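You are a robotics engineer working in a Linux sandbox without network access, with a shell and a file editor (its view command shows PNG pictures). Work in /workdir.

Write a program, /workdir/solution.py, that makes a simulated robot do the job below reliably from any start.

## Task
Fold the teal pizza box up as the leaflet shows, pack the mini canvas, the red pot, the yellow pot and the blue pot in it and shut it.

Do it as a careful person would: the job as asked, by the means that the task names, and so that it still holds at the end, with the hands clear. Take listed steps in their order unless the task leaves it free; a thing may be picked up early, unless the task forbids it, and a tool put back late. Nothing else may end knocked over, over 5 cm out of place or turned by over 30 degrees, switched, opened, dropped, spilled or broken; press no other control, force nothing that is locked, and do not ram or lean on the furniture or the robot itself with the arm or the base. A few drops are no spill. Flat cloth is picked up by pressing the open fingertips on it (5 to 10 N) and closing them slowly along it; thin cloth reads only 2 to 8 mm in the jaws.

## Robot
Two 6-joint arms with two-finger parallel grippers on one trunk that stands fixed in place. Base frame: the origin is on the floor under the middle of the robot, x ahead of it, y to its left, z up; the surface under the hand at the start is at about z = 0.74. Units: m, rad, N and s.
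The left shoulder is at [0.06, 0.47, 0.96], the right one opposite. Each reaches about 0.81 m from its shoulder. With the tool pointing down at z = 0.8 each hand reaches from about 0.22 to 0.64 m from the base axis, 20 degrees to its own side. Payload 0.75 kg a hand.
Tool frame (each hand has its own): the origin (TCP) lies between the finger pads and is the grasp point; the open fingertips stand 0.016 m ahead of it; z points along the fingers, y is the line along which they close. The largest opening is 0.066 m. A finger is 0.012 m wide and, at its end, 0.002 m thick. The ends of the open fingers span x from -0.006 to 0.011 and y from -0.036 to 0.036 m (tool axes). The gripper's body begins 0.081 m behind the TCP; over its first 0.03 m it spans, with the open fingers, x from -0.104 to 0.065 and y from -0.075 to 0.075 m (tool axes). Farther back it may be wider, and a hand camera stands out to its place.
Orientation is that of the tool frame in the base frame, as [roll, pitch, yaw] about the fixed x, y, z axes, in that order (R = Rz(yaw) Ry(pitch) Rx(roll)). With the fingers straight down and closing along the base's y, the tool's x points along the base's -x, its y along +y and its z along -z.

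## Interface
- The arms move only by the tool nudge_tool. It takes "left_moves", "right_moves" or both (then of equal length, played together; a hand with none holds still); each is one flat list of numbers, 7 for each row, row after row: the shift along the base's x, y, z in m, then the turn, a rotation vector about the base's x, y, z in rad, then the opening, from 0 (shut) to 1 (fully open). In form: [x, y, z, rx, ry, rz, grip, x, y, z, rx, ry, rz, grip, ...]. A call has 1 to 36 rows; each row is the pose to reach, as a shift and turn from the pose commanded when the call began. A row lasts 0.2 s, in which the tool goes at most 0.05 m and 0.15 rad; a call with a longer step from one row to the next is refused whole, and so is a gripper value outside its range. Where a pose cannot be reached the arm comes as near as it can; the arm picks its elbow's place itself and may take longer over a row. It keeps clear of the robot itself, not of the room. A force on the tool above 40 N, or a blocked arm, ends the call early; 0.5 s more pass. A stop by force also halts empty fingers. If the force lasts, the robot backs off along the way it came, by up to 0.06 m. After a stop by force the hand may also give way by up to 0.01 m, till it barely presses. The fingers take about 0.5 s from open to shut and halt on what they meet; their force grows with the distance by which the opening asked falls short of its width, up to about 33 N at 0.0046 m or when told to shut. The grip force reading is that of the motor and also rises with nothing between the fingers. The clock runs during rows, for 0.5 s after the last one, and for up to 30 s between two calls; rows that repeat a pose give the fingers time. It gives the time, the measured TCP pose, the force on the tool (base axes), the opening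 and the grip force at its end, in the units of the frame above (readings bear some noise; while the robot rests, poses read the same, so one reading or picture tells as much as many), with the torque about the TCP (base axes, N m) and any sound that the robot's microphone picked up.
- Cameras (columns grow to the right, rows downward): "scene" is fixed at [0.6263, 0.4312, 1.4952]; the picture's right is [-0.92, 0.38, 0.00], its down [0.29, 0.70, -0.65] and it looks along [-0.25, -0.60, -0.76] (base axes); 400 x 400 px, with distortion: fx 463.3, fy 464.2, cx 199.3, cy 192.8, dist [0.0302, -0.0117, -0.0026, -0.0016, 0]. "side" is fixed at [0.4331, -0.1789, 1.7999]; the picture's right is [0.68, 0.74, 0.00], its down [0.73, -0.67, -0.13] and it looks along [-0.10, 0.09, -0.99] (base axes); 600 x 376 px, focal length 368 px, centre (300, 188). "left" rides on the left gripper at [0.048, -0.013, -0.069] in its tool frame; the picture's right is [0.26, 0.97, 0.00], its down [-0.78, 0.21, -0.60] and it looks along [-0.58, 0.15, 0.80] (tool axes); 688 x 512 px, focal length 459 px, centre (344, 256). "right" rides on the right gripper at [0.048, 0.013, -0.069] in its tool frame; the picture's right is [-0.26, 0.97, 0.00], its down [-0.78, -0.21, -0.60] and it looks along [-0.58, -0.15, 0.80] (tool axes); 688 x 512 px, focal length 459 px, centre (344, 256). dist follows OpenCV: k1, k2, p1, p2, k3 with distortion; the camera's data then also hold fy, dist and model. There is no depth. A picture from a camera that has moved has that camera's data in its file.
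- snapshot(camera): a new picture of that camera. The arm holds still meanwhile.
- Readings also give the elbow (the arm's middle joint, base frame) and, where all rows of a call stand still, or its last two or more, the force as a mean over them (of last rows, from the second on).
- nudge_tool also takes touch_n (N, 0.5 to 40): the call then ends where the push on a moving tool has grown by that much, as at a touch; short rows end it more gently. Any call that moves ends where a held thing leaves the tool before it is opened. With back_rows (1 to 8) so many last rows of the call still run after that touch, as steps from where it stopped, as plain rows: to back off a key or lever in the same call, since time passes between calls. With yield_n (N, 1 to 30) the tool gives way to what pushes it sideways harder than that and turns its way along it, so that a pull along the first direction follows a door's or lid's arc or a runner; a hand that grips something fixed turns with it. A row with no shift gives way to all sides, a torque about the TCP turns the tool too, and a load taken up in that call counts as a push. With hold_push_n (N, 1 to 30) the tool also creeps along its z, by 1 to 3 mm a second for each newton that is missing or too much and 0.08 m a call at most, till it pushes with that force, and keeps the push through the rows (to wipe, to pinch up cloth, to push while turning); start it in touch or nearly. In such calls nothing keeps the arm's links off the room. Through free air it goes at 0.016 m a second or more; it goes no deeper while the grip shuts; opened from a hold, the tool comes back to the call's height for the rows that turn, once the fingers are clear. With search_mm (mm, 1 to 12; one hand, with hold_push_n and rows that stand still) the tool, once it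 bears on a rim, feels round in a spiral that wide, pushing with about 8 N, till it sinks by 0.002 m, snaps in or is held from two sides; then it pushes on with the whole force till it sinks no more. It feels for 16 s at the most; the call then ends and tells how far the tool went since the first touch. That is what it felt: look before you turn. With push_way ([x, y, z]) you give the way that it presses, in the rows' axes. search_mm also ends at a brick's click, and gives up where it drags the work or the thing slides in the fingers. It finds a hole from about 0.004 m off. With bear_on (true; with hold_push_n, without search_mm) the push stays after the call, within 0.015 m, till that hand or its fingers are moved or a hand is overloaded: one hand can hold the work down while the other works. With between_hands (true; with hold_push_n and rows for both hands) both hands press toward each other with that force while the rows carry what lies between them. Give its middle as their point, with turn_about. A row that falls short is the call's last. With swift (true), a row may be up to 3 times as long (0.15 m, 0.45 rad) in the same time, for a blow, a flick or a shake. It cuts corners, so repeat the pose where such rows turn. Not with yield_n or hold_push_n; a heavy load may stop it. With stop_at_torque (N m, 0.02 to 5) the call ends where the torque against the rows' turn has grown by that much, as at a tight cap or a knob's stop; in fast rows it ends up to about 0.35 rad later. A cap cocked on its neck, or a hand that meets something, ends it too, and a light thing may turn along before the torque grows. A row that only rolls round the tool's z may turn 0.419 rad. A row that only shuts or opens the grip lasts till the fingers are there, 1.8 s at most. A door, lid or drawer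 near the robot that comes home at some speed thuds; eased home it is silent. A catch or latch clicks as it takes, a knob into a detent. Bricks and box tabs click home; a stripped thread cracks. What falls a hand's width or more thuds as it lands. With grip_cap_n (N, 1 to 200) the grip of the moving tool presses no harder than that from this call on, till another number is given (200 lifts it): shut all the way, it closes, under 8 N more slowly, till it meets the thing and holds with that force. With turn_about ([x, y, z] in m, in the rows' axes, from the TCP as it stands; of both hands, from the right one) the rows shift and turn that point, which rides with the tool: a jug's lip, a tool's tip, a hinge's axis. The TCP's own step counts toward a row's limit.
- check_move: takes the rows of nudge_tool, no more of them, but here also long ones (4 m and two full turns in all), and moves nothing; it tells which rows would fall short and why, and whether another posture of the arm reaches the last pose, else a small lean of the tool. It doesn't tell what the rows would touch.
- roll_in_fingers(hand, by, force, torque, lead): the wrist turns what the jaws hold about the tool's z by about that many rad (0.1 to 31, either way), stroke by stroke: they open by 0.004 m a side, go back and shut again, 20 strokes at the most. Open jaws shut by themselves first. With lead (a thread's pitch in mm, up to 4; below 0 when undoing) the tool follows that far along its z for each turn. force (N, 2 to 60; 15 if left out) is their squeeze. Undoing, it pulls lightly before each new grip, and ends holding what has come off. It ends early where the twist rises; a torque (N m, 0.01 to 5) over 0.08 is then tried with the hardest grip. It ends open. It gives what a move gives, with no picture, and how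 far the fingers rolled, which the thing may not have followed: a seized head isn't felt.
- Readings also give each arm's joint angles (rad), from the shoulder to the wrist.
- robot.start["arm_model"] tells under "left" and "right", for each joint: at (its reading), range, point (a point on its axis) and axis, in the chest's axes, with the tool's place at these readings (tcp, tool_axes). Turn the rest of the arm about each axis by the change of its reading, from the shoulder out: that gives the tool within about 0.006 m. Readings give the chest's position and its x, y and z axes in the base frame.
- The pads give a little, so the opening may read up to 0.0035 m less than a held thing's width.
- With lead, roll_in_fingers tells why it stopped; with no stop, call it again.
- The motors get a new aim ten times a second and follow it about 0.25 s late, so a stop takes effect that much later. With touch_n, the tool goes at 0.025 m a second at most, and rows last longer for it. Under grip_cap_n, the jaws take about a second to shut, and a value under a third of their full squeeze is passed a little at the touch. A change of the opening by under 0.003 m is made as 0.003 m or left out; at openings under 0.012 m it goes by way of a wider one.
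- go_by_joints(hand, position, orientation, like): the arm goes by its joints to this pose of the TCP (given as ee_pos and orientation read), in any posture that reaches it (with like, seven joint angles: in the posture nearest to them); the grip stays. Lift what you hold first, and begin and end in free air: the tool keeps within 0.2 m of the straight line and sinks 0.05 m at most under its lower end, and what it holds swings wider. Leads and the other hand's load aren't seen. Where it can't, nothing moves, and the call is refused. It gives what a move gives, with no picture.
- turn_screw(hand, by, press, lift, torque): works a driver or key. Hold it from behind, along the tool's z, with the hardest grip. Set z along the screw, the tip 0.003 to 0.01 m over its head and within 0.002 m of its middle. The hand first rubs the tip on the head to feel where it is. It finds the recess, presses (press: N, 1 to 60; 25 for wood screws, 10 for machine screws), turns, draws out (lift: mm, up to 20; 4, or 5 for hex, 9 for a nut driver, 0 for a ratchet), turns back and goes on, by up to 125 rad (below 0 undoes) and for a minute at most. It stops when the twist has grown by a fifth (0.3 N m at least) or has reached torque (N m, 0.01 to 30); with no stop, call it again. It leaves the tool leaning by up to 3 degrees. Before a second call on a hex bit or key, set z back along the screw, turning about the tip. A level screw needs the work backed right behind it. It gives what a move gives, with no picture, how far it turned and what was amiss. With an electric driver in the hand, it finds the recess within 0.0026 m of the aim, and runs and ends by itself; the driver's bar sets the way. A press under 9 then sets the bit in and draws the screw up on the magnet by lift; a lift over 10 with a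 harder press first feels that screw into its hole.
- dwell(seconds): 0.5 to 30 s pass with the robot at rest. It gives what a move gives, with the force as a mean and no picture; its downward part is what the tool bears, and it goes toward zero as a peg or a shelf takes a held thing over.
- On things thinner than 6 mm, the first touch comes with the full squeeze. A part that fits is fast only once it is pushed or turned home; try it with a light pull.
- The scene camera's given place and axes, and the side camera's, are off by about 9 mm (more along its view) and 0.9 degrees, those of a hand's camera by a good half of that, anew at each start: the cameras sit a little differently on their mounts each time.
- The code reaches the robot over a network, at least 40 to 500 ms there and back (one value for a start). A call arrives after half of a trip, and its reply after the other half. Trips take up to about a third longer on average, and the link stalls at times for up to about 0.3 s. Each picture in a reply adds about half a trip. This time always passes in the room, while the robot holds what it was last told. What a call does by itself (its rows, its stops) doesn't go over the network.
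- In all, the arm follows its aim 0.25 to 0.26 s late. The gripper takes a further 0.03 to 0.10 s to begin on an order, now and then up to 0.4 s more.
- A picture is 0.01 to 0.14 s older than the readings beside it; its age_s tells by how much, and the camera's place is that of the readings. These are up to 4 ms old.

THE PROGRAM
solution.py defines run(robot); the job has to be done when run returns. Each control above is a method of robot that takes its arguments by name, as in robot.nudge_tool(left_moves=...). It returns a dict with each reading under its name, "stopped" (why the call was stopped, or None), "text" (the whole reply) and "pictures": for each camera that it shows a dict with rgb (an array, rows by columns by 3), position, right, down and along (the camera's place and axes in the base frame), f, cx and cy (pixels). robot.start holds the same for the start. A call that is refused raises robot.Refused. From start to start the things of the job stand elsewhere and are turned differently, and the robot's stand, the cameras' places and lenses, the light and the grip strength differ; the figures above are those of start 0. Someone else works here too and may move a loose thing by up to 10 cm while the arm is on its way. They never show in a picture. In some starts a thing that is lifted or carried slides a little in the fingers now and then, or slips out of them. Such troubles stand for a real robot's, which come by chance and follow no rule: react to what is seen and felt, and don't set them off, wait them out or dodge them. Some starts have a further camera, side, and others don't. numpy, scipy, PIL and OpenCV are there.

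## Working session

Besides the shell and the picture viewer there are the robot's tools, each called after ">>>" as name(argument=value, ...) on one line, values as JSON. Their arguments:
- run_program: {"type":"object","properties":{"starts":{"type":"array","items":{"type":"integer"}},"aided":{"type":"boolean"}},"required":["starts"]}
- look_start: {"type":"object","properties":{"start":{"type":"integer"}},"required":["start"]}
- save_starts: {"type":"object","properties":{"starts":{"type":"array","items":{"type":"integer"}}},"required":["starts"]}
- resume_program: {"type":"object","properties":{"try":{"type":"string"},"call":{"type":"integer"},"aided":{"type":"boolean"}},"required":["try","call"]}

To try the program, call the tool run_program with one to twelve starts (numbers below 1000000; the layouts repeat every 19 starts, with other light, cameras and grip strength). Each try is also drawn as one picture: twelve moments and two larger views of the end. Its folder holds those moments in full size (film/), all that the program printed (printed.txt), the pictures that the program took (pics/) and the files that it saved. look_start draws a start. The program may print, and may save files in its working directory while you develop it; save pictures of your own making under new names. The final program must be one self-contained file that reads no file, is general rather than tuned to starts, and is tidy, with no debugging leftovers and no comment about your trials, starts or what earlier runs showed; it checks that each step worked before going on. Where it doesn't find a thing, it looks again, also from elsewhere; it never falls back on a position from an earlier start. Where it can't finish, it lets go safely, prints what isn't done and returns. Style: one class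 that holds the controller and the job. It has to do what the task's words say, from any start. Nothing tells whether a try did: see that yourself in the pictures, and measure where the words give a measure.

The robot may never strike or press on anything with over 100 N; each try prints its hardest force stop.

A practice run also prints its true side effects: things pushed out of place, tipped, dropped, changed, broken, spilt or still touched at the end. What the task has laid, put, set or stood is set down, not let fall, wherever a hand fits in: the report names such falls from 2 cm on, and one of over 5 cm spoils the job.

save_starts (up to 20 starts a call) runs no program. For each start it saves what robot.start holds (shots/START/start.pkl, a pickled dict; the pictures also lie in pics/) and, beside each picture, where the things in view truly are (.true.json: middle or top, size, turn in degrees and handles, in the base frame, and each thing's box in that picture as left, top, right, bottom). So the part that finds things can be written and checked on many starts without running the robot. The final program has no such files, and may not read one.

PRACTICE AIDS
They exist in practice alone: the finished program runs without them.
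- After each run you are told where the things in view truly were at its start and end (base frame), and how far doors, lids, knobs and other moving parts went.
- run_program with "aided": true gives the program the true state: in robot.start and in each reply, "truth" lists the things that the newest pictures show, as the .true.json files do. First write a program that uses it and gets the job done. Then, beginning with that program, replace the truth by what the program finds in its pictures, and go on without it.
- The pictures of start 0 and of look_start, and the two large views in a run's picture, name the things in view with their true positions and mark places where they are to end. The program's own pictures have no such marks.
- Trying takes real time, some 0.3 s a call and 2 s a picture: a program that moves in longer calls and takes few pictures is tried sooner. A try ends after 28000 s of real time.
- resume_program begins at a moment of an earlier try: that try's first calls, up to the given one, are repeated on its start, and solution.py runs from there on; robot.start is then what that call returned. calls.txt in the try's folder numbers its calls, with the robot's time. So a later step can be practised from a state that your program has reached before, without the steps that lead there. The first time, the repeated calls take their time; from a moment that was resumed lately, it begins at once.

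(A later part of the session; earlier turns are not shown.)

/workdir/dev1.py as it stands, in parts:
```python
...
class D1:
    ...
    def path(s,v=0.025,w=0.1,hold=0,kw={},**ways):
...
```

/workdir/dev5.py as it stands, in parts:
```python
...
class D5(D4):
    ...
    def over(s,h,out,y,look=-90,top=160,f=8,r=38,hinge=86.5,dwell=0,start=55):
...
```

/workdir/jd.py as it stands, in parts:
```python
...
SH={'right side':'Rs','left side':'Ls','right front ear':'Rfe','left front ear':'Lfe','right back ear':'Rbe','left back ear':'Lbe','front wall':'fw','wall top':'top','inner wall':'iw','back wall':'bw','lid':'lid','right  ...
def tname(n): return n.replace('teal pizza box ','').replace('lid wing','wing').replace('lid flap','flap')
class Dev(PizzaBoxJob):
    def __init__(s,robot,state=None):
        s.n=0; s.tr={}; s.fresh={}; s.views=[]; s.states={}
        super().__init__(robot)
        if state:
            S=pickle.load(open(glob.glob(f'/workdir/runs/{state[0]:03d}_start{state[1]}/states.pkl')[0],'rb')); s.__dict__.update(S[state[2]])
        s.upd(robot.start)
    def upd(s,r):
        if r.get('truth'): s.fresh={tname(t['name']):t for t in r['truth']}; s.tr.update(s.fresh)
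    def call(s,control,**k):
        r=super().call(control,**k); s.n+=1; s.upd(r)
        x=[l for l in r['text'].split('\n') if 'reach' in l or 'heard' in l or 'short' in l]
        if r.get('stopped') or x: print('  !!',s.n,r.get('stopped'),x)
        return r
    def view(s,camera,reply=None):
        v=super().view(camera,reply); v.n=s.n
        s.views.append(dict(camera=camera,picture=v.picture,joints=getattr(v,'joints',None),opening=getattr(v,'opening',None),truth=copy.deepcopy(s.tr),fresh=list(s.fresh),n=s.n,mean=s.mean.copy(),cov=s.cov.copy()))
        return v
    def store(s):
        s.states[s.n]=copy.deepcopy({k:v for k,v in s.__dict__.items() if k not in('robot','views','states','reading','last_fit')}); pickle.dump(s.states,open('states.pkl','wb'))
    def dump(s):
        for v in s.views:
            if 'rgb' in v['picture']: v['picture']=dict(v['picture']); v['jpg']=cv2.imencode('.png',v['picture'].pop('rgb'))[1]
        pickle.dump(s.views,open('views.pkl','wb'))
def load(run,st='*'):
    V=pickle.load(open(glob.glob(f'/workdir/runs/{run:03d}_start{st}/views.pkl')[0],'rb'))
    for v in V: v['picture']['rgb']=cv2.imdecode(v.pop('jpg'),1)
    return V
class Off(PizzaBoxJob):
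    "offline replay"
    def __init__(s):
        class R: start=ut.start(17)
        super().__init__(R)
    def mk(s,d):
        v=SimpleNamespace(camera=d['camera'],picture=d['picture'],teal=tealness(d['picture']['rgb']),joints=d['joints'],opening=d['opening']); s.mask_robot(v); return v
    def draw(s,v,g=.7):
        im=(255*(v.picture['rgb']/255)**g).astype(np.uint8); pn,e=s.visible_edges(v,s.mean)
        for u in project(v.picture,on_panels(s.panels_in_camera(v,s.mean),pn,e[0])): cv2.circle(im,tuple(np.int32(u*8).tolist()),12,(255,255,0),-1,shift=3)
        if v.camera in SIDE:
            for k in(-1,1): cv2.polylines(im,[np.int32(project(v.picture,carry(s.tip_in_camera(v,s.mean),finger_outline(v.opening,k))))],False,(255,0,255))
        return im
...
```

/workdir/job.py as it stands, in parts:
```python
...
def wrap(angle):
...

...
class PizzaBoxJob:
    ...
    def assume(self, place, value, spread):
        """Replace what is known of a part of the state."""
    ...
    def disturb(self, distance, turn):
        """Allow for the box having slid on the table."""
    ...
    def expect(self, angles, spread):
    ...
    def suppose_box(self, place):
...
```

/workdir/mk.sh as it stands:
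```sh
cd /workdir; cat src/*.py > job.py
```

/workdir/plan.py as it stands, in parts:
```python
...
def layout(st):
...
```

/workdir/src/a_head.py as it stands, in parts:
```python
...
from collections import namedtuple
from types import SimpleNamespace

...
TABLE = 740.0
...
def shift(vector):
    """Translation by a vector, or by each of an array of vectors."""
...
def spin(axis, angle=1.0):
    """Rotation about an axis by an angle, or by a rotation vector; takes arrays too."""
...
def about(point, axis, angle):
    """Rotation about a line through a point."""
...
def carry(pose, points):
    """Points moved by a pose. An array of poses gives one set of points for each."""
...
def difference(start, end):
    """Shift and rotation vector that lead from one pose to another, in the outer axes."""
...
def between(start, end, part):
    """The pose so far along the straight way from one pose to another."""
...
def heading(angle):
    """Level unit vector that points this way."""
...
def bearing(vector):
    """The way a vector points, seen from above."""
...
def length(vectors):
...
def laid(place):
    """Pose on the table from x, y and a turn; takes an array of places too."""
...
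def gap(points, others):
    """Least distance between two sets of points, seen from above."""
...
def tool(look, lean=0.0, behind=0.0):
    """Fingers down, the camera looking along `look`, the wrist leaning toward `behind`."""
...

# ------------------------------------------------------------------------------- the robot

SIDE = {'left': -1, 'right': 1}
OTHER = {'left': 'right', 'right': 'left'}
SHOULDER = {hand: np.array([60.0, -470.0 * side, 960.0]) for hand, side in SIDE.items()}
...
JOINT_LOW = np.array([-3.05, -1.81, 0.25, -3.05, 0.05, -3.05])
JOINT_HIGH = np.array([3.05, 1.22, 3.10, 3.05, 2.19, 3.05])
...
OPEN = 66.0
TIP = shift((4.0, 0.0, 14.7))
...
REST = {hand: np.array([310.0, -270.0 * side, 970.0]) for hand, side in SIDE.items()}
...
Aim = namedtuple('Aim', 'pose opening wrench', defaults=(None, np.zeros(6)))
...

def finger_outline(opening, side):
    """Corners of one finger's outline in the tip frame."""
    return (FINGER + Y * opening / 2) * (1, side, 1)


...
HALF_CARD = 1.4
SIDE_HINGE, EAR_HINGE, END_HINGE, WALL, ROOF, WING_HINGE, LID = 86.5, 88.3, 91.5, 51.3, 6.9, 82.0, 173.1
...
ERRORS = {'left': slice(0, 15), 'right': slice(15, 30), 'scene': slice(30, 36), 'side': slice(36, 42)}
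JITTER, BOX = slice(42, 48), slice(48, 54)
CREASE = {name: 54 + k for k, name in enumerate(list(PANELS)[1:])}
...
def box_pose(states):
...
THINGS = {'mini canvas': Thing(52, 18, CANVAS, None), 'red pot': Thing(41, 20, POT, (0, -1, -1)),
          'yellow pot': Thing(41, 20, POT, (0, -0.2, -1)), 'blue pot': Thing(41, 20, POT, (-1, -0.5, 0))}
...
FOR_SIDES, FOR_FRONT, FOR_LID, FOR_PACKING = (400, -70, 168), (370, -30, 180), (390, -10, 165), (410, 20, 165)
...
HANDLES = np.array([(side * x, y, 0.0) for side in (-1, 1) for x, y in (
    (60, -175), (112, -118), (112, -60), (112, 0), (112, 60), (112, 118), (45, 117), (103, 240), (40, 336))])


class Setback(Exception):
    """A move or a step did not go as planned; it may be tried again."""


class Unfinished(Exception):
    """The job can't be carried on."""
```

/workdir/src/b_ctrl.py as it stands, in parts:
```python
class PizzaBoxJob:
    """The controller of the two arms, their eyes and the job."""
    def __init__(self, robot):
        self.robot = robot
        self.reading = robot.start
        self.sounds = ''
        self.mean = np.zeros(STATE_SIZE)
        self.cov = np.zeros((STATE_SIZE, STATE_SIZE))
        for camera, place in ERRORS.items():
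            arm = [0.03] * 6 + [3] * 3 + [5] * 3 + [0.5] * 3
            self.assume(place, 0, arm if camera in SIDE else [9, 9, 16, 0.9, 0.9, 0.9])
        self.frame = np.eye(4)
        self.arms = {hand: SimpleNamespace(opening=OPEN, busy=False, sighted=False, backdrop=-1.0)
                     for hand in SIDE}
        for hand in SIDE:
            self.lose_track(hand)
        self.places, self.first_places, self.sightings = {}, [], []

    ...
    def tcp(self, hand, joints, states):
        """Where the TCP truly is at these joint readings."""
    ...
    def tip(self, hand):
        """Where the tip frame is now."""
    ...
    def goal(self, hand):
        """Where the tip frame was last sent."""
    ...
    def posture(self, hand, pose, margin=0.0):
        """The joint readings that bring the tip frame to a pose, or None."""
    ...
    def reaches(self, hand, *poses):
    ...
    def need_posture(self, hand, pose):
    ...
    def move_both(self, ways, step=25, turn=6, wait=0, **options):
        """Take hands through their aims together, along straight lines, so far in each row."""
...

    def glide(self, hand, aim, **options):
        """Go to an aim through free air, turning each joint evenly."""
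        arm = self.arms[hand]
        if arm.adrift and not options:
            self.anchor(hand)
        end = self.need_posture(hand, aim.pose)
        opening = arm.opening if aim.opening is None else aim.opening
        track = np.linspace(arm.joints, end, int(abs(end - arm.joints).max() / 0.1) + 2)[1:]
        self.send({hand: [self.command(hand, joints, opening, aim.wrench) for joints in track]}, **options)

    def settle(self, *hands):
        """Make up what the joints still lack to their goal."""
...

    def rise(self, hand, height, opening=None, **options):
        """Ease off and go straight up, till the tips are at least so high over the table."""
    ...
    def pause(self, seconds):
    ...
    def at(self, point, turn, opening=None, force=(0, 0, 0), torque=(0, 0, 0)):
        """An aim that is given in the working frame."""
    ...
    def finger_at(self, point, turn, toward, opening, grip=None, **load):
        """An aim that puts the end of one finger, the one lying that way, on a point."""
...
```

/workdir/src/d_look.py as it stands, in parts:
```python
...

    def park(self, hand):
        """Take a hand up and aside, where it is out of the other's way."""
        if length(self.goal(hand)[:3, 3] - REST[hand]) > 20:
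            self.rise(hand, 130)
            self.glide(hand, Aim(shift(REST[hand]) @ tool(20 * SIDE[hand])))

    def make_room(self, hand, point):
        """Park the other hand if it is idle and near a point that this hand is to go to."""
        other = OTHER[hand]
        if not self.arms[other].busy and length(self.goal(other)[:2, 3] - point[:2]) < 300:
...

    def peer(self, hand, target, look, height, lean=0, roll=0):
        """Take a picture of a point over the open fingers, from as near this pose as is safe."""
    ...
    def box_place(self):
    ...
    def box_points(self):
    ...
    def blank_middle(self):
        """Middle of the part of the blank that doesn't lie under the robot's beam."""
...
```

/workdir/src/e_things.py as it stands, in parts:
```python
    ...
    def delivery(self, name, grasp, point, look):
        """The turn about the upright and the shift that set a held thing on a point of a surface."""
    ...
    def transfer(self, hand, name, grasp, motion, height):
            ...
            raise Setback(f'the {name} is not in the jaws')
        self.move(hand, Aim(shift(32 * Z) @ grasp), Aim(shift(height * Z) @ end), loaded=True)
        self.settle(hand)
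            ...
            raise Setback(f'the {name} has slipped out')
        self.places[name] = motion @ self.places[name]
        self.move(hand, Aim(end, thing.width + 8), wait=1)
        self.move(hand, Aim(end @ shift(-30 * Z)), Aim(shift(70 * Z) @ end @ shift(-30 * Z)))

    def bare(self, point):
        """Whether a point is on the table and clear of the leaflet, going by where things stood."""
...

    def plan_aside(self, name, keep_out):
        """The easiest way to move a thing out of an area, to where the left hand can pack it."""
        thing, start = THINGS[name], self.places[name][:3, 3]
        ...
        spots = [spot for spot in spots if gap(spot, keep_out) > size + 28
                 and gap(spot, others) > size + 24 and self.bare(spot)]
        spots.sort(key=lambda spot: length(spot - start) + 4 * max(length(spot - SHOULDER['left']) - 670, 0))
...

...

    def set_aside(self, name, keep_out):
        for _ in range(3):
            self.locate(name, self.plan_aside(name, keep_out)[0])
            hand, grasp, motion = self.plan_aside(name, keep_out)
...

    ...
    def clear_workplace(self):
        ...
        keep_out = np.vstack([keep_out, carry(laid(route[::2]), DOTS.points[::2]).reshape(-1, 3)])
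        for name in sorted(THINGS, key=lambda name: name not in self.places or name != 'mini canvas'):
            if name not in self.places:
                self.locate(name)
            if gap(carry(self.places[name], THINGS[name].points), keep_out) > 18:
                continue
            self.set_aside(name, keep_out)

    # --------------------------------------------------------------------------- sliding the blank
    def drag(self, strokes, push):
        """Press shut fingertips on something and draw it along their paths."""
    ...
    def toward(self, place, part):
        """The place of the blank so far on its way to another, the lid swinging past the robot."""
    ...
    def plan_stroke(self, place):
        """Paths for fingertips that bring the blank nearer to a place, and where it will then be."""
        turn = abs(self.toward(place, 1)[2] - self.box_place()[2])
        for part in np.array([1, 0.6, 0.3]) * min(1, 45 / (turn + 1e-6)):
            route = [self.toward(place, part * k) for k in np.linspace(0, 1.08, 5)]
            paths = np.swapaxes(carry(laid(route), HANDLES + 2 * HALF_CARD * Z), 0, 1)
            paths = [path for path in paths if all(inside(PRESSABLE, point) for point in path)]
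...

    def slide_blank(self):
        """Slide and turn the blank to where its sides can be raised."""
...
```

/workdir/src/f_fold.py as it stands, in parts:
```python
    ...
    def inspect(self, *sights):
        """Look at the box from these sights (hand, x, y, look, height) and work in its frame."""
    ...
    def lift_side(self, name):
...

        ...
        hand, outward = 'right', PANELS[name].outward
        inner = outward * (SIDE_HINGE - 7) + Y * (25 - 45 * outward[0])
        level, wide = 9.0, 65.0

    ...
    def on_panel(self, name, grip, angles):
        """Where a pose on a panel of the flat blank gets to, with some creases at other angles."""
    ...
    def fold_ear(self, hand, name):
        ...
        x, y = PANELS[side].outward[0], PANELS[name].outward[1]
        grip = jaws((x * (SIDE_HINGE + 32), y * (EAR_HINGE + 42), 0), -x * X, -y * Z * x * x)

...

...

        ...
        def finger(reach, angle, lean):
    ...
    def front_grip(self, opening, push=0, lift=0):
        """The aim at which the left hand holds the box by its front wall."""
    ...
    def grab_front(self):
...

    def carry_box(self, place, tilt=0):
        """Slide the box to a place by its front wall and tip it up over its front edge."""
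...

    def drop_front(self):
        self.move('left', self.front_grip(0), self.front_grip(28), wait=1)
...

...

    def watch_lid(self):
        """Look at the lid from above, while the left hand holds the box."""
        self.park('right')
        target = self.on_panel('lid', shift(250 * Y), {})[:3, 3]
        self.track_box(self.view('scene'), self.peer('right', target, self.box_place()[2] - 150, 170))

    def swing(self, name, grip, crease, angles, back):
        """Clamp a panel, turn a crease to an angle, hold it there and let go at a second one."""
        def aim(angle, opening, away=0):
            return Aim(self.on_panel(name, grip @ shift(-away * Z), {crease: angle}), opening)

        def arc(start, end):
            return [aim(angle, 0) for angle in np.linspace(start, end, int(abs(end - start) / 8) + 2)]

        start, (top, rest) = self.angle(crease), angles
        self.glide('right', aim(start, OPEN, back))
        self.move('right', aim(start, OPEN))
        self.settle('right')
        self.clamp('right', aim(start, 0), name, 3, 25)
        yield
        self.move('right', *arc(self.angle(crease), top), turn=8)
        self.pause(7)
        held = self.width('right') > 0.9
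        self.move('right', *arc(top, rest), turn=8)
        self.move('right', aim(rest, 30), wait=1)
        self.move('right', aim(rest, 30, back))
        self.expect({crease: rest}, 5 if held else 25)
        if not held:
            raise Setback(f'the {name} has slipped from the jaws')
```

```bash
cd /workdir; python3 - <<'E'
p='src/f_fold.py'; s=open(p).read()
s=s.replace("-x * X, -y * Z * x * x)","-x * X, y * Z)")
i=s.index("    def carry_box(");j=s.index("    def drop_front(")
s=s[:i]+'''    def tipped(self):
        """How far the left hand has tipped the box up."""
        return np.degrees(np.arcsin(self.frame[2, 1]))

    def lead_box(self, level, tilt):
        """Take it that the left hand brings the box to a level pose, tipped up over its front edge."""
        frame = level @ about(FRONT_EDGE, X, tilt)
        pose = frame @ np.linalg.inv(self.frame) @ box_pose(self.mean)
        self.frame = frame
        self.mean[BOX] = *pose[:3, 3], np.degrees(np.arcsin(pose[2, 1])), 0, bearing(pose[:3, 0]) % 360
        self.assume(LEVEL, self.mean[LEVEL] if tilt else (TABLE, 0, 0), (4, 2.5, 1) if tilt else (0.3, 0.1, 0.1))
        self.arms['left'].unload = Aim(level @ np.linalg.inv(frame) @ self.front_grip(0).pose)
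        return self.front_grip(0, 8)

    def carry_box(self, place, tilt=0):
        """Slide the box to a place by its front wall and tip it up so far."""
        tipped = self.tipped()
        start = self.frame @ about(FRONT_EDGE, X, -tipped)
        aims = [self.lead_box(between(start, laid(place), part), tipped + part * (tilt - tipped))
                for part in (0.25, 0.5, 0.75, 1)]
        self.move('left', *(Aim(aim.pose) for aim in aims), aims[-1], step=12, turn=4)
        self.disturb(2, 1 + length(difference(start, laid(place))[0]) / 25)
        if self.width('left') < 5:
            raise Setback('the front wall has slipped from the jaws')

'''+s[j:s.index("    def watch_lid(")]+'''    def watch_lid(self):
        """Look at the lid from above, while the left hand holds the box."""
        self.park('right')
        target = self.on_panel('lid', shift(250 * Y), {})[:3, 3]
        self.track_box(self.view('scene'), self.peer('right', target, self.box_place()[2] - 150, 170))

    def take_panel(self, name, grip):
        """Bring the right jaws over a panel's edge and shut them on it."""
        aim = Aim(self.on_panel(name, grip, {}), OPEN)
        self.glide('right', aim._replace(pose=aim.pose @ shift(-BACK_OFF * Z)))
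        self.move('right', aim)
        self.settle('right')
        self.clamp('right', aim, name, 3, 25)

    def swing(self, name, grip, crease, top, rest):
        """With a panel in the right jaws, turn a crease far over, let it take a set and let go."""
        def arc(start, end):
            angles = np.linspace(start, end, int(abs(end - start) / 8) + 2)
            return [Aim(self.on_panel(name, grip, {crease: angle})) for angle in angles]

        self.move('right', *arc(self.angle(crease), top), turn=8)
        self.pause(7)
        held = self.width('right') > 0.9
        self.move('right', *arc(top, rest), turn=8)
        self.move('right', Aim(self.goal('right'), 34), wait=1)
        self.move('right', Aim(self.goal('right') @ shift(-BACK_OFF * Z)))
        self.expect({crease: rest}, 5 if held else 25)
        if not held:
            raise Setback(f'the {name} has slipped from the jaws')

    def take_box(self):
        if not self.arms['left'].busy:
            self.inspect(('right', 0, 90, -120, 170), ('left', 0, -80, 130, 130))
            self.grab_front()

    def raise_lid(self):
        """Tip the box up to get hold of the flap, and swing the back wall and the lid upright."""
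        self.take_box()
        self.carry_box(FOR_LID)
        self.carry_box(FOR_LID, np.clip(34 - self.angle('back wall'), 0, 34))
        self.expect({'back wall': self.angle('back wall') - 2, 'lid': -1}, 2)
        self.watch_lid()
        self.take_panel('flap', FLAP_GRIP)
        ways, tipped, angle = {'left': [], 'right': []}, self.tipped(), self.angle('back wall')
        for part in np.linspace(0, 1, 7)[1:]:
            ways['left'].append(self.lead_box(laid(FOR_LID), tipped * (1 - part)))
            self.mean[CREASE['back wall']] = angle + (50 - angle) * part
            ways['right'].append(Aim(self.on_panel('flap', FLAP_GRIP, {})))
        self.move_both(ways, step=15, turn=4)
        self.swing('flap', FLAP_GRIP, 'back wall', 100, 38)
        self.expect({'lid': 0, 'flap': 0}, 4)
        self.watch_lid()
        if self.angle('back wall') + self.angle('lid') < 20:
            raise Setback('the lid does not stay up')

    def fold_wings(self):
        """Clamp each wing slantwise from the lid's free end, so that the hand can swing it far over."""
        self.take_box()
        self.carry_box(FOR_LID, np.clip(53 - self.angle('back wall') - self.angle('lid'), 0, 30))
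        self.watch_lid()
        for name, x in (('right wing', 1), ('left wing', -1)):
            if self.angle(name) < 82:
                grip = jaws((x * (WING_HINGE + 24), 271, 0), -heading(90 - 32 * x), -x * Z)
                self.take_panel(name, grip)
                self.swing(name, grip, name, 152, 88)
                self.expect({'flap': -19}, 8)

    def fold_flap(self):
        self.take_box()
        self.carry_box(FOR_LID)
        self.watch_lid()
        self.take_panel('flap', FLAP_GRIP)
        self.swing('flap', FLAP_GRIP, 'flap', 120, 70)

'''
open(p,'w').write(s)

p='src/a_head.py'; s=open(p).read()
s=s.replace('''# ------------------------------------------------------------------------------- the robot
''','''def jaws(point, pointing, closing):
    """Pose of the tips at a point, from the way the fingers point and the line they close along."""
    pose = shift(point)
    pose[:3, :3] = np.c_[np.cross(closing, pointing), closing, pointing]
    return pose


# ------------------------------------------------------------------------------- the robot
''')
s=s.replace('''def finger_outline(''','''def within_hand(points, opening, margin):
    """Which of these points of the tip frame lie within a margin of the fingers or the gripper."""
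    x, y, depth = np.moveaxis(points * (1, 1, -1), -1, 0)
    fingers = (depth > -margin) & (abs(x) < 6 + depth / 4 + margin) & (abs(y) < opening / 2 + 0.42 * depth + margin)
    body = (depth > 95 - margin) & (abs(x + 23) < 85 + margin) & (abs(y) < 75 + margin)
    return (fingers & (depth < 95) | body) & (depth < 260)


def finger_outline(''')
s=s.replace("JITTER, BOX = slice(42, 48), slice(48, 54)","JITTER, BOX, LEVEL = slice(42, 48), slice(48, 54), slice(50, 53)")
s=s.replace('''

class Setback(''','''
FRONT_EDGE = -93 * Y
FLAP_GRIP = jaws(328 * Y, -Y, Z)
BACK_OFF = 80.0
# Where in the box each thing goes, clear of the walls by the width of a finger.
BERTHS = {'mini canvas': (27, 30), 'red pot': (-36, 36), 'yellow pot': (-34, -38), 'blue pot': (34, -42)}


class Setback(''',1)
open(p,'w').write(s)

p='src/b_ctrl.py'; s=open(p).read()
s=s.replace("busy=False, sighted","busy=False, unload=None, sighted")
i=s.index("    def glide(");j=s.index("    def settle(")
s=s[:i]+'''    def glide(self, hand, aim):
        """Go to an aim through free air, turning each joint evenly; over the box if it is in the way."""
        arm = self.arms[hand]
        if arm.adrift:
            self.anchor(hand)
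        opening = arm.opening if aim.opening is None else aim.opening
        ends = self.goal(hand), aim.pose
        box, tracks = self.box_points(), []
        for height in (0, 130, 200, 270, 340):
            lifted = [self.posture(hand, shift((TABLE + height - pose[2, 3]) * Z) @ pose)
                      for pose in ends if pose[2, 3] < TABLE + height]
            stops = [arm.joints, *(joints for joints in lifted if joints is not None), self.need_posture(hand, aim.pose)]
            track = np.vstack([np.linspace(start, end, int(abs(end - start).max() / 0.1) + 2)[1:]
                               for start, end in zip(stops, stops[1:])])
            seen = carry(np.linalg.inv(self.tcp(hand, track, self.mean) @ TIP), box)
            tracks.append((within_hand(seen, OPEN, 18).sum(), track))
        track = min(tracks, key=lambda option: option[0])[1]
        self.send({hand: [self.command(hand, joints, opening, aim.wrench) for joints in track]})

'''+s[j:]
open(p,'w').write(s)

p='src/d_look.py'; s=open(p).read()
i=s.index("    def park(");j=s.index("    def make_room(")
s=s[:i]+'''    def park(self, hand):
        """Take a hand up and aside, where it is out of the other's way."""
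        box, place = self.box_points(), REST[hand].copy()
        place[2] = box[length((box - place)[:, :2]) < 170, 2].max(initial=place[2] - 70) + 70
        if length(self.goal(hand)[:3, 3] - place) > 20:
            self.rise(hand, 90)
            self.glide(hand, Aim(shift(place) @ tool(20 * SIDE[hand])))

'''+s[j:]
open(p,'w').write(s)

p='src/e_things.py'; s=open(p).read()
s=s.replace("self.move(hand, Aim(shift(32 * Z) @ grasp), Aim(shift(height * Z) @ end), loaded=True)","self.arms[hand].unload = Aim(grasp)\n        self.move(hand, Aim(shift(height * Z) @ grasp), Aim(shift(height * Z) @ end), loaded=True)\n        self.arms[hand].unload = Aim(end)")
s=s.replace("        self.places[name] = motion @ self.places[name]\n","        self.places[name], self.arms[hand].unload = motion @ self.places[name], None\n")
s=s.replace("def plan_aside(self, name, keep_out):","def plan_aside(self, name, keep_out, reach):").replace("def set_aside(self, name, keep_out):","def set_aside(self, name, keep_out, reach):").replace("self.plan_aside(name, keep_out)","self.plan_aside(name, keep_out, reach)")
s=s.replace("and gap(spot, others) > size + 24 and self.bare(spot)]","and gap(spot, others) > size + 24 and gap(spot, SHOULDER['left'][None]) < reach and self.bare(spot)]")
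s=s.replace('"""The easiest way to move a thing out of an area, to where the left hand can pack it."""','"""The easiest way to move a thing out of an area, to within a reach of the left shoulder."""')
s=s.replace("""        for name in sorted(THINGS, key=lambda name: name not in self.places or name != 'mini canvas'):
            if name not in self.places:
                self.locate(name)
            if gap(carry(self.places[name], THINGS[name].points), keep_out) > 18:
                continue
            self.set_aside(name, keep_out)
""","""        for name, thing in THINGS.items():
            if name not in self.places:
                self.locate(name)
            if gap(carry(self.places[name], thing.points), keep_out) < 18:
                self.set_aside(name, keep_out, 900)
""")
i=s.index("    def slide_blank(")
s=s[:i]+'''    def slide_blank(self, place, distance, turn):
        """Slide and turn the blank till it lies within this distance and turn of a place."""
        for stroke in range(12):
            lack = self.toward(place, 1) - self.box_place()
            ease = 1 + max(stroke - 3, 0) / 6
            if length(lack[:2]) < distance * ease and abs(lack[2]) < turn * ease:
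                return
            strokes, reached = self.plan_stroke(np.array(place))
            self.drag(strokes, 8)
            self.disturb(12, 3 + abs(reached[2] - self.box_place()[2]) / 6)
            self.mean[BOX.start + np.array([0, 1, 5])] = reached
            self.park('left')
            self.track_box(self.peer('right', self.blank_middle(), 30, 190))
        raise Setback('the blank does not slide into place')

'''
s=s.replace("        turn = abs(self.toward(place, 1)[2] - self.box_place()[2])\n","        turn = abs(self.toward(place, 1)[2] - self.box_place()[2])\n        handles = HANDLES if self.angle('left side') + self.angle('right side') < 10 else HANDLES[abs(HANDLES[:, 0]) < 50]\n")
s=s.replace("carry(laid(route), HANDLES + 2","carry(laid(route), handles + 2")
open(p,'w').write(s)
p='src/a_head.py'; s=open(p).read()
s=s.replace("(60, -175), (112, -118)","(45, -175), (112, -118)").replace("(45, 117), (103, 240), (40, 336)","(35, 117), (103, 240), (40, 336)")
open(p,'w').write(s)
E
cat > src/g_end.py <<'E'
    # --------------------------------------------------------------------------- packing

    def plan_packing(self, name):
        """The most upright way for the left hand to take a thing and set it in its berth."""
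        berth = carry(box_pose(self.mean), (*BERTHS[name], 2 * HALF_CARD))
        for lean in range(0, 26, 5):
            grasp = self.grasp('left', name, lean)
            for look in (90, 105) if grasp is not None else ():
                motion = self.delivery(name, grasp, berth, self.box_place()[2] + look)
                if self.reaches('left', motion @ grasp, shift(OVER_WALL * Z) @ motion @ grasp,
                                shift(OVER_WALL * Z) @ grasp):
                    return grasp, motion
        return None

    def packed(self, name):
        """Whether a thing lies in the box, clear of where the wings and the flap will go."""
        points = carry(np.linalg.inv(box_pose(self.mean)) @ self.places[name], THINGS[name].points)
        return abs(points[:, :2]).max() < 76

    def pack(self, name):
        if self.arms['left'].busy:
            self.carry_box(FOR_PACKING)
            self.drop_front()
            self.inspect(('right', 0, 120, -120, 190), ('left', 0, -40, 130, 150), ('left', 0, 0, 90, 100))
        for _ in range(4):
            self.locate(name)
            if self.packed(name):
                return
            plan = self.plan_packing(name)
            if plan:
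                self.transfer('left', name, *plan, OVER_WALL)
            else:
                self.set_aside(name, self.box_points(), 630)
        raise Setback(f'the {name} is not in the box')

    def shut(self):
        """Push the lid over with the right hand while a left finger tucks the flap in."""
        def left(y, height, force=(0, 0, 0)):
            return self.at((0, y, height), tool(180, 45, 270), 0, force=force)

        def right(angle, reach, lean, room=0, push=0):
            wall = about(END_HINGE * Y + HALF_CARD * Z, X, min(angle, 90))
            lid = wall @ about((END_HINGE + WALL) * Y + HALF_CARD * Z, X, max(angle - 90, 0))
            point = carry(lid, (0, END_HINGE + WALL + reach, HALF_CARD - 2 - room))
            return self.finger_at(point, tool(180, lean, 90), -Y, np.interp(angle, (95, 130), (OPEN, 0)),
                                  force=push * lid[:3, 2])

        self.take_box()
        self.carry_box(FOR_LID)
        self.drop_front()
        self.inspect(('right', 0, 150, -120, 200), ('left', 0, -60, 130, 140))
        self.park('right')
        self.glide('left', left(-84, 85))
        self.move('left', left(-84, 60), left(-84, 54, -8 * Z), step=8)
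        self.arms['left'].busy = True
        self.glide('right', right(40, 260, 45))
        self.move('right', right(20, 230, 58), right(20, 162, 58))
        for way in ((45, 158, 58), (70, 150, 50), (90, 130, 38), (110, 100, 30), (130, 85, 25), (145, 80, 25), (158, 80, 25)):
            self.move('right', right(*way, push=1), step=12)
        self.move('left', left(-100, 62), left(-105, 92))
        self.move('left', left(-68, 98, 2 * Y), step=8)
        self.move_both({'left': [left(-76, 62, 2 * Y)], 'right': [right(170, 80, 25, push=2)]}, step=6)
        self.move('left', left(-110, 66), left(-140, 100))
        self.move('right', right(180, 80, 25, push=10), step=5, wait=2)
        self.pause(7)
        self.move('right', right(180, 80, 25, room=2), right(180, 80, 25, room=60), step=10)
        self.arms['left'].busy = False
        self.expect({'back wall': 89, 'lid': 92, 'flap': 86}, 3)
        self.disturb(5, 2)
        self.inspect(('right', 0, 0, -120, 180), ('left', 0, -40, 110, 150))
        if abs(self.angle('back wall') + self.angle('lid') - 181) > 5:
            raise Setback('the lid is not shut')

    # --------------------------------------------------------------------------- the job

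    def let_go(self):
        """Set down what the hands hold, open them and take them away."""
        for hand in ('right', 'left'):
            arm = self.arms[hand]
            moves = [lambda: self.move(hand, arm.unload, step=12)] if arm.unload else []
            moves += [lambda: self.move(hand, Aim(self.tip(hand), min(self.width(hand) + 16, OPEN)), wait=2),
                      lambda: self.move(hand, Aim(self.goal(hand) @ shift(-45 * Z)), step=15),
                      lambda: self.park(hand)]
            for move in moves:
                with suppress(Setback):
                    move()
            arm.busy, arm.unload = False, None
        self.assume(LEVEL, (TABLE, 0, 0), (0.3, 0.1, 0.1))

    def steps(self):
        yield 'finding the blank', self.find_blank
        for hand in ('right', 'left'):
            yield f'sighting the {hand} arm', partial(self.calibrate, hand)
        yield 'finding the things', self.find_things
        yield 'making room', self.clear_workplace
        yield 'raising the sides', self.fold_sides
        yield 'turning the front ears in', self.fold_front_ears
        yield 'locking the front wall', self.fold_front_wall
        yield 'turning the back ears in', self.fold_back_ears
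        yield 'raising the lid', self.raise_lid
        yield 'folding the wings', self.fold_wings
        yield 'folding the flap', self.fold_flap
        for name in THINGS:
            yield f'packing the {name}', partial(self.pack, name)
        yield 'shutting the box', self.shut

    def attempt(self, step):
        """Do a step; after a setback let go and try again. Gives the last setback if it fails."""
        for _ in range(4):
            try:
                return step()
            except Setback as setback:
                trouble = setback
                self.let_go()
                self.disturb(8, 4)
        return trouble

    def run(self):
        steps = list(self.steps())
        for done, (title, step) in enumerate(steps):
            trouble = self.attempt(step)
            if trouble:
                print(f'Stopped at {title}: {trouble}. Not done: {", ".join(name for name, _ in steps[done:])}.')
                return
        for hand in SIDE:
            with suppress(Setback):
                self.park(hand)
        print('The box is folded, packed and shut.')


def run(robot):
    PizzaBoxJob(robot).run()
E
python3 - <<'E'
p='/workdir/src/a_head.py'; s=open(p).read()
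s=s.replace("from types import","from contextlib import suppress\nfrom functools import partial\nfrom types import")
s=s.replace("BACK_OFF = 80.0","BACK_OFF, OVER_WALL = 80.0, 62.0")
s=s[:s.index("\n\nclass Unfinished")]
open(p,'w').write(s)
E
sh mk.sh
cat > mock.py <<'E'
from plan import *
class Mock(Off):
    "perfect robot; records reach margins and clearance"
    def __init__(s): super().__init__(); s.rec=[]; s.tag=''
    def call(s,control,**k): s.sounds='click'; return {}
    def joints(s,h): return s.arms[h].joints if hasattr(s.arms[h],'joints') else super().joints(h)
    def anchor(s,h): s.arms[h].adrift=False
    def send(s,rows,**k): pass
    def settle(s,*h): pass
    def command(s,h,q,o,w):
        r=super().command(h,q,o,w); s.rec.append((s.tag,h,q,s.goal(h),s.goal(OTHER[h]),o)); return r
    def clamp(s,h,aim,*a): s.move(h,aim._replace(opening=0))
    def width(s,h): return s.w
    def squeeze(s,h): return 9
    def view(s,*a): pass
    def track_box(s,*a): pass
    def locate(s,*a): pass
    def slide_blank(s,place,*a): s.suppose_box(np.array(place)+s.off)
    def lift_side(s,n):
        s.w=7; s.reading=dict(s.reading); s.reading['right_torque']=np.zeros(3); super().lift_side(n); s.w=9
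    def transfer(s,h,n,*a): s.w=THINGS[n].width; super().transfer(h,n,*a); s.w=9
BODY=np.array([(x,y,z) for x in(-108,61) for y in(-75,75) for z in(-96,-126)]+[(0,0,0),(0,0,-214)])
def go(off=(0,0,0),st=17,verbose=True):
    s=Mock(); s.off=np.array(off); s.w=9; b,I,L=layout(st); s.suppose_box(b)
    s.places={n:shift((p[0],p[1],TABLE+THINGS[n].height))@spin(Z,p[2]) for n,p in I.items()}; out=[]
    for title,step in list(s.steps())[3:]:
        s.tag=title
        try: step()
        except Setback as e: out.append(f'{title}: {e}'); s.let_go()
    if verbose:
        for t in dict.fromkeys(r[0] for r in s.rec):
            for h in SIDE:
                R=[r for r in s.rec if r[0]==t and r[1]==h]
                if not R: continue
                Q=np.array([r[2] for r in R]); m=np.minimum(Q-JOINT_LOW,JOINT_HIGH-Q).min(0); P=carry(np.array([r[3] for r in R]),BODY).reshape(-1,3)
                leaf=((P[:,:2]-(513,-360))@(-.73,.68)+(P[:,2]-740)*.3).min(); beam=np.maximum(P[:,0]-195,P[:,2]-835).min()
                print(f'{t:28s}{h[0]} rows {len(R):4d} margins',m.round(2),f'leaf {leaf:.0f} beam {beam:.0f} xmax {P[:,0].max():.0f} zbody {P.reshape(-1,10,3)[:,:8,2].min()-740:.0f}')
    return out
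if __name__=='__main__': print(go())
E
python3 mock.py
```

```text
raising the sides           l rows   15 margins [2.38 1.25 1.18 3.05 0.75 2.73] leaf 546 beam 135 xmax 497 zbody 307
raising the sides           r rows  148 margins [1.89 0.22 0.62 1.76 0.47 2.06] leaf 65 beam -0 xmax 609 zbody 18
turning the front ears in   l rows  187 margins [1.98 0.16 0.49 3.05 0.79 0.46] leaf 265 beam 34 xmax 556 zbody 129
turning the front ears in   r rows   57 margins [2.19 0.66 1.11 2.02 0.45 1.19] leaf 139 beam 87 xmax 459 zbody 59
locking the front wall      l rows  196 margins [2.1  0.39 0.69 1.11 0.44 1.81] leaf 287 beam 52 xmax 523 zbody 44
locking the front wall      r rows  190 margins [1.98 0.52 1.03 2.15 0.44 0.41] leaf 133 beam 19 xmax 463 zbody 59
turning the back ears in    l rows   28 margins [2.11 0.42 0.98 3.05 0.9  2.13] leaf 294 beam 105 xmax 481 zbody 118
turning the back ears in    r rows  170 margins [2.04 0.36 0.89 3.05 0.69 0.54] leaf 120 beam 34 xmax 556 zbody 129
raising the lid             l rows   36 margins [2.14 0.37 0.94 2.24 0.76 2.16] leaf 274 beam 116 xmax 555 zbody 59
raising the lid             r rows  100 margins [2.12 0.43 0.35 1.61 0.28 1.88] leaf 66 beam 47 xmax 524 zbody 142
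folding the wings           l rows    9 margins [2.22 0.38 0.95 2.75 0.84 2.49] leaf 276 beam 140 xmax 546 zbody 96
folding the wings           r rows  119 margins [1.4  0.67 0.64 1.87 0.4  1.96] leaf -22 beam 72 xmax 634 zbody 167
folding the flap            l rows    9 margins [2.21 0.37 0.94 2.78 0.85 2.47] leaf 274 beam 139 xmax 545 zbody 98
folding the flap            r rows   73 margins [2.15 0.41 0.45 1.36 0.07 1.79] leaf 41 beam 24 xmax 527 zbody 104
packing the mini canvas     l rows   98 margins [2.06 0.19 0.53 3.05 0.74 2.05] leaf 258 beam 81 xmax 680 zbody 101
packing the mini canvas     r rows   16 margins [2.17 1.02 1.2  2.91 0.61 2.08] leaf 194 beam 115 xmax 452 zbody 291
packing the red pot         l rows   58 margins [2.11 0.06 0.34 2.82 0.28 2.  ] leaf 219 beam 106 xmax 564 zbody 82
packing the yellow pot      l rows   55 margins [2.22 0.15 0.43 2.85 0.68 2.04] leaf 236 beam 90 xmax 548 zbody 101
packing the blue pot        l rows   55 margins [2.16 0.31 0.53 3.05 0.53 2.11] leaf 270 beam 6 xmax 532 zbody 101
shutting the box            l rows  138 margins [2.16 0.37 0.86 2.   0.84 2.11] leaf 274 beam 113 xmax 567 zbody 69
shutting the box            r rows  108 margins [2.07 0.57 0.45 1.32 0.47 1.54] leaf 10 beam 1 xmax 498 zbody 32
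['raising the sides: the right hand does not reach [320. -33. 746.]', 'locking the front wall: the tabs have not clicked']
```

```bash
cd /workdir; sed -i 's/Y \* (25 - 45 \* outward\[0\])/Y * (55 - 15 * outward[0])/' src/f_fold.py; sh mk.sh; python3 mock.py | grep -E "sides|\[.[a-z]"
python3 - <<'E'
s=open('/workdir/jd.py').read()
i=s.index("class Dev(");j=s.index("def load(")
s=s[:i]+'''class Dev(PizzaBoxJob):
    def __init__(s,robot,state=None):
        s.n=0; s.tr={}; s.fresh={}; s.views=[]; s.states={}; s.logf=open('log.txt','w',buffering=1); s.title=''; s.fails=[]
        super().__init__(robot)
        if state:
            S=pickle.load(open(glob.glob(f'/workdir/runs/{state[0]:03d}_start{state[1]}/states.pkl')[0],'rb')); s.__dict__.update(S[state[2]])
        s.upd(robot.start)
    def log(s,*a): print(s.n,*a,file=s.logf)
    def upd(s,r):
        if r.get('truth'): s.fresh={tname(t['name']):t for t in r['truth']}; s.tr.update(s.fresh)
    def call(s,control,**k):
        r=super().call(control,**k); s.n+=1; s.upd(r)
        x=[l[:150] for l in r['text'].split('\\n') if 'reach' in l or 'heard' in l or 'short' in l]
        if r.get('stopped') or x: s.log('!!',r.get('stopped'),x)
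        return r
    def tb(s):
        t=s.tr.get('teal pizza box')
        return t and np.r_[np.array(t['centre'][:2])*1000,t['yaw'],t['tilt']]
    def truth(s):
        t=s.tb()
        if t is None: return ''
        return f"| {t[0]:.0f},{t[1]:.0f},{t[2]%360:.0f}"+(f' t{t[3]:.0f}' if t[3]>1 else '')+' '+' '.join(f"{v}={s.tr[k]['now']:.0f}" for k,v in SH.items() if k in s.fresh and abs(s.tr[k]['now'])>1.5)
    def err(s):
        t=s.tb()
        if t is None: return ''
        e=s.box_place()-t[:3]
        return f"e({e[0]:.0f},{e[1]:.0f},{wrap(e[2]):.1f},t{s.mean[BOX][3]-t[3]:.0f}) "+' '.join(f"{v}{s.angle(k)-s.tr[k]['now']:+.0f}" for k,v in SH.items() if k in s.fresh and abs(s.angle(k)-s.tr[k]['now'])>3.5)
    def move_both(s,ways,**k):
        try: super().move_both(ways,**k)
        finally:
            f=sys._getframe(1); f=f.f_back if f.f_code.co_name=='move' else f; I=np.linalg.inv(s.frame); s.keep()
            s.log(f'  m {f.f_code.co_name}:{f.f_lineno}',*(f"{h[0]}{(I@s.tip(h))[:3,3].round().astype(int)} e{(I[:3,:3]@(s.tip(h)-s.goal(h))[:3,3]).round().astype(int)} o{s.width(h):.1f}/{s.squeeze(h):.0f}" for h in ways),s.truth())
    def absorb(s,v):
        r=super().absorb(v); s.log(f'  v {len(s.views)-1} {v.camera} {r}',s.err()); return r
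    def spot(s,v,name,near=None):
        r=super().spot(v,name,near)
        if name in s.tr and (near is not None or r[0]>1): s.log(f'  s {len(s.views)-1} {v.camera} {name} {"near" if near is not None else ""} {r[0]:.1f}',(r[1][:2,3]-np.array(s.tr[name]['centre'][:2])*1000).round())
        return r
    def view(s,camera,reply=None):
        v=super().view(camera,reply); v.n=s.n; p=dict(v.picture)
        s.views.append(dict(camera=camera,jpg=cv2.imencode('.png',p.pop('rgb'))[1],picture=p,joints=getattr(v,'joints',None),opening=getattr(v,'opening',None),truth=copy.deepcopy(s.tr),fresh=list(s.fresh),n=s.n,mean=s.mean.copy(),cov=s.cov.copy(),title=s.title))
        return v
    def keep(s): s.states[s.n]=copy.deepcopy({k:v for k,v in s.__dict__.items() if k not in('robot','views','states','reading','logf','fresh','arms','tr')}|dict(arms={h:SimpleNamespace(**dict(vars(a),backdrop=-1.0)) for h,a in s.arms.items()},tr={k:v for k,v in s.tr.items() if k in THINGS or k=='teal pizza box'}))
    def dump(s): pickle.dump(s.views,open('views.pkl','wb')); pickle.dump(s.states,open('states.pkl','wb'))
    def go(s,first=0,last=99,tries=4):
        try:
            for k,(title,step) in list(enumerate(s.steps()))[first:last+1]:
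                s.title=title; n=[0]
                def wrapped():
                    n[0]+=1
                    if n[0]>tries: raise KeyboardInterrupt
                    try: step()
                    except Setback as e:
                        tb=traceback.extract_tb(e.__traceback__); s.log('SETBACK',e,[f'{f.name}:{f.lineno}' for f in tb[1:] if 'job' in f.filename],s.truth()); s.fails.append(f'{k}:{s.n}:{str(e)[:50]}'); raise
                t=s.attempt(wrapped); s.keep(); s.log(f'STEP {k} {title} t={s.reading["clock"]:.0f}',s.truth(),s.err())
                if t: print('FAILED',k,end=' '); break
            else:
                for h in SIDE: s.park(h)
        except KeyboardInterrupt: print('FAILED',k,end=' ')
        except Exception: print(traceback.format_exc()[-500:])
        finally: s.dump(); print(s.fails,s.truth())
'''+s[j:]
open('/workdir/jd.py','w').write(s)
E
cat > solution.py <<'E'
import sys; sys.path.insert(0,'/workdir')
from jd import *
def run(robot):
    Dev(robot).go(0,5,tries=2)
E
```

```text
raising the sides           l rows   74 margins [2.16 0.44 0.83 2.48 0.72 1.51] leaf 316 beam 128 xmax 566 zbody 67
raising the sides           r rows  254 margins [1.93 0.2  0.62 1.76 0.47 2.06] leaf 65 beam -13 xmax 609 zbody 18
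['locking the front wall: the tabs have not clicked']
```

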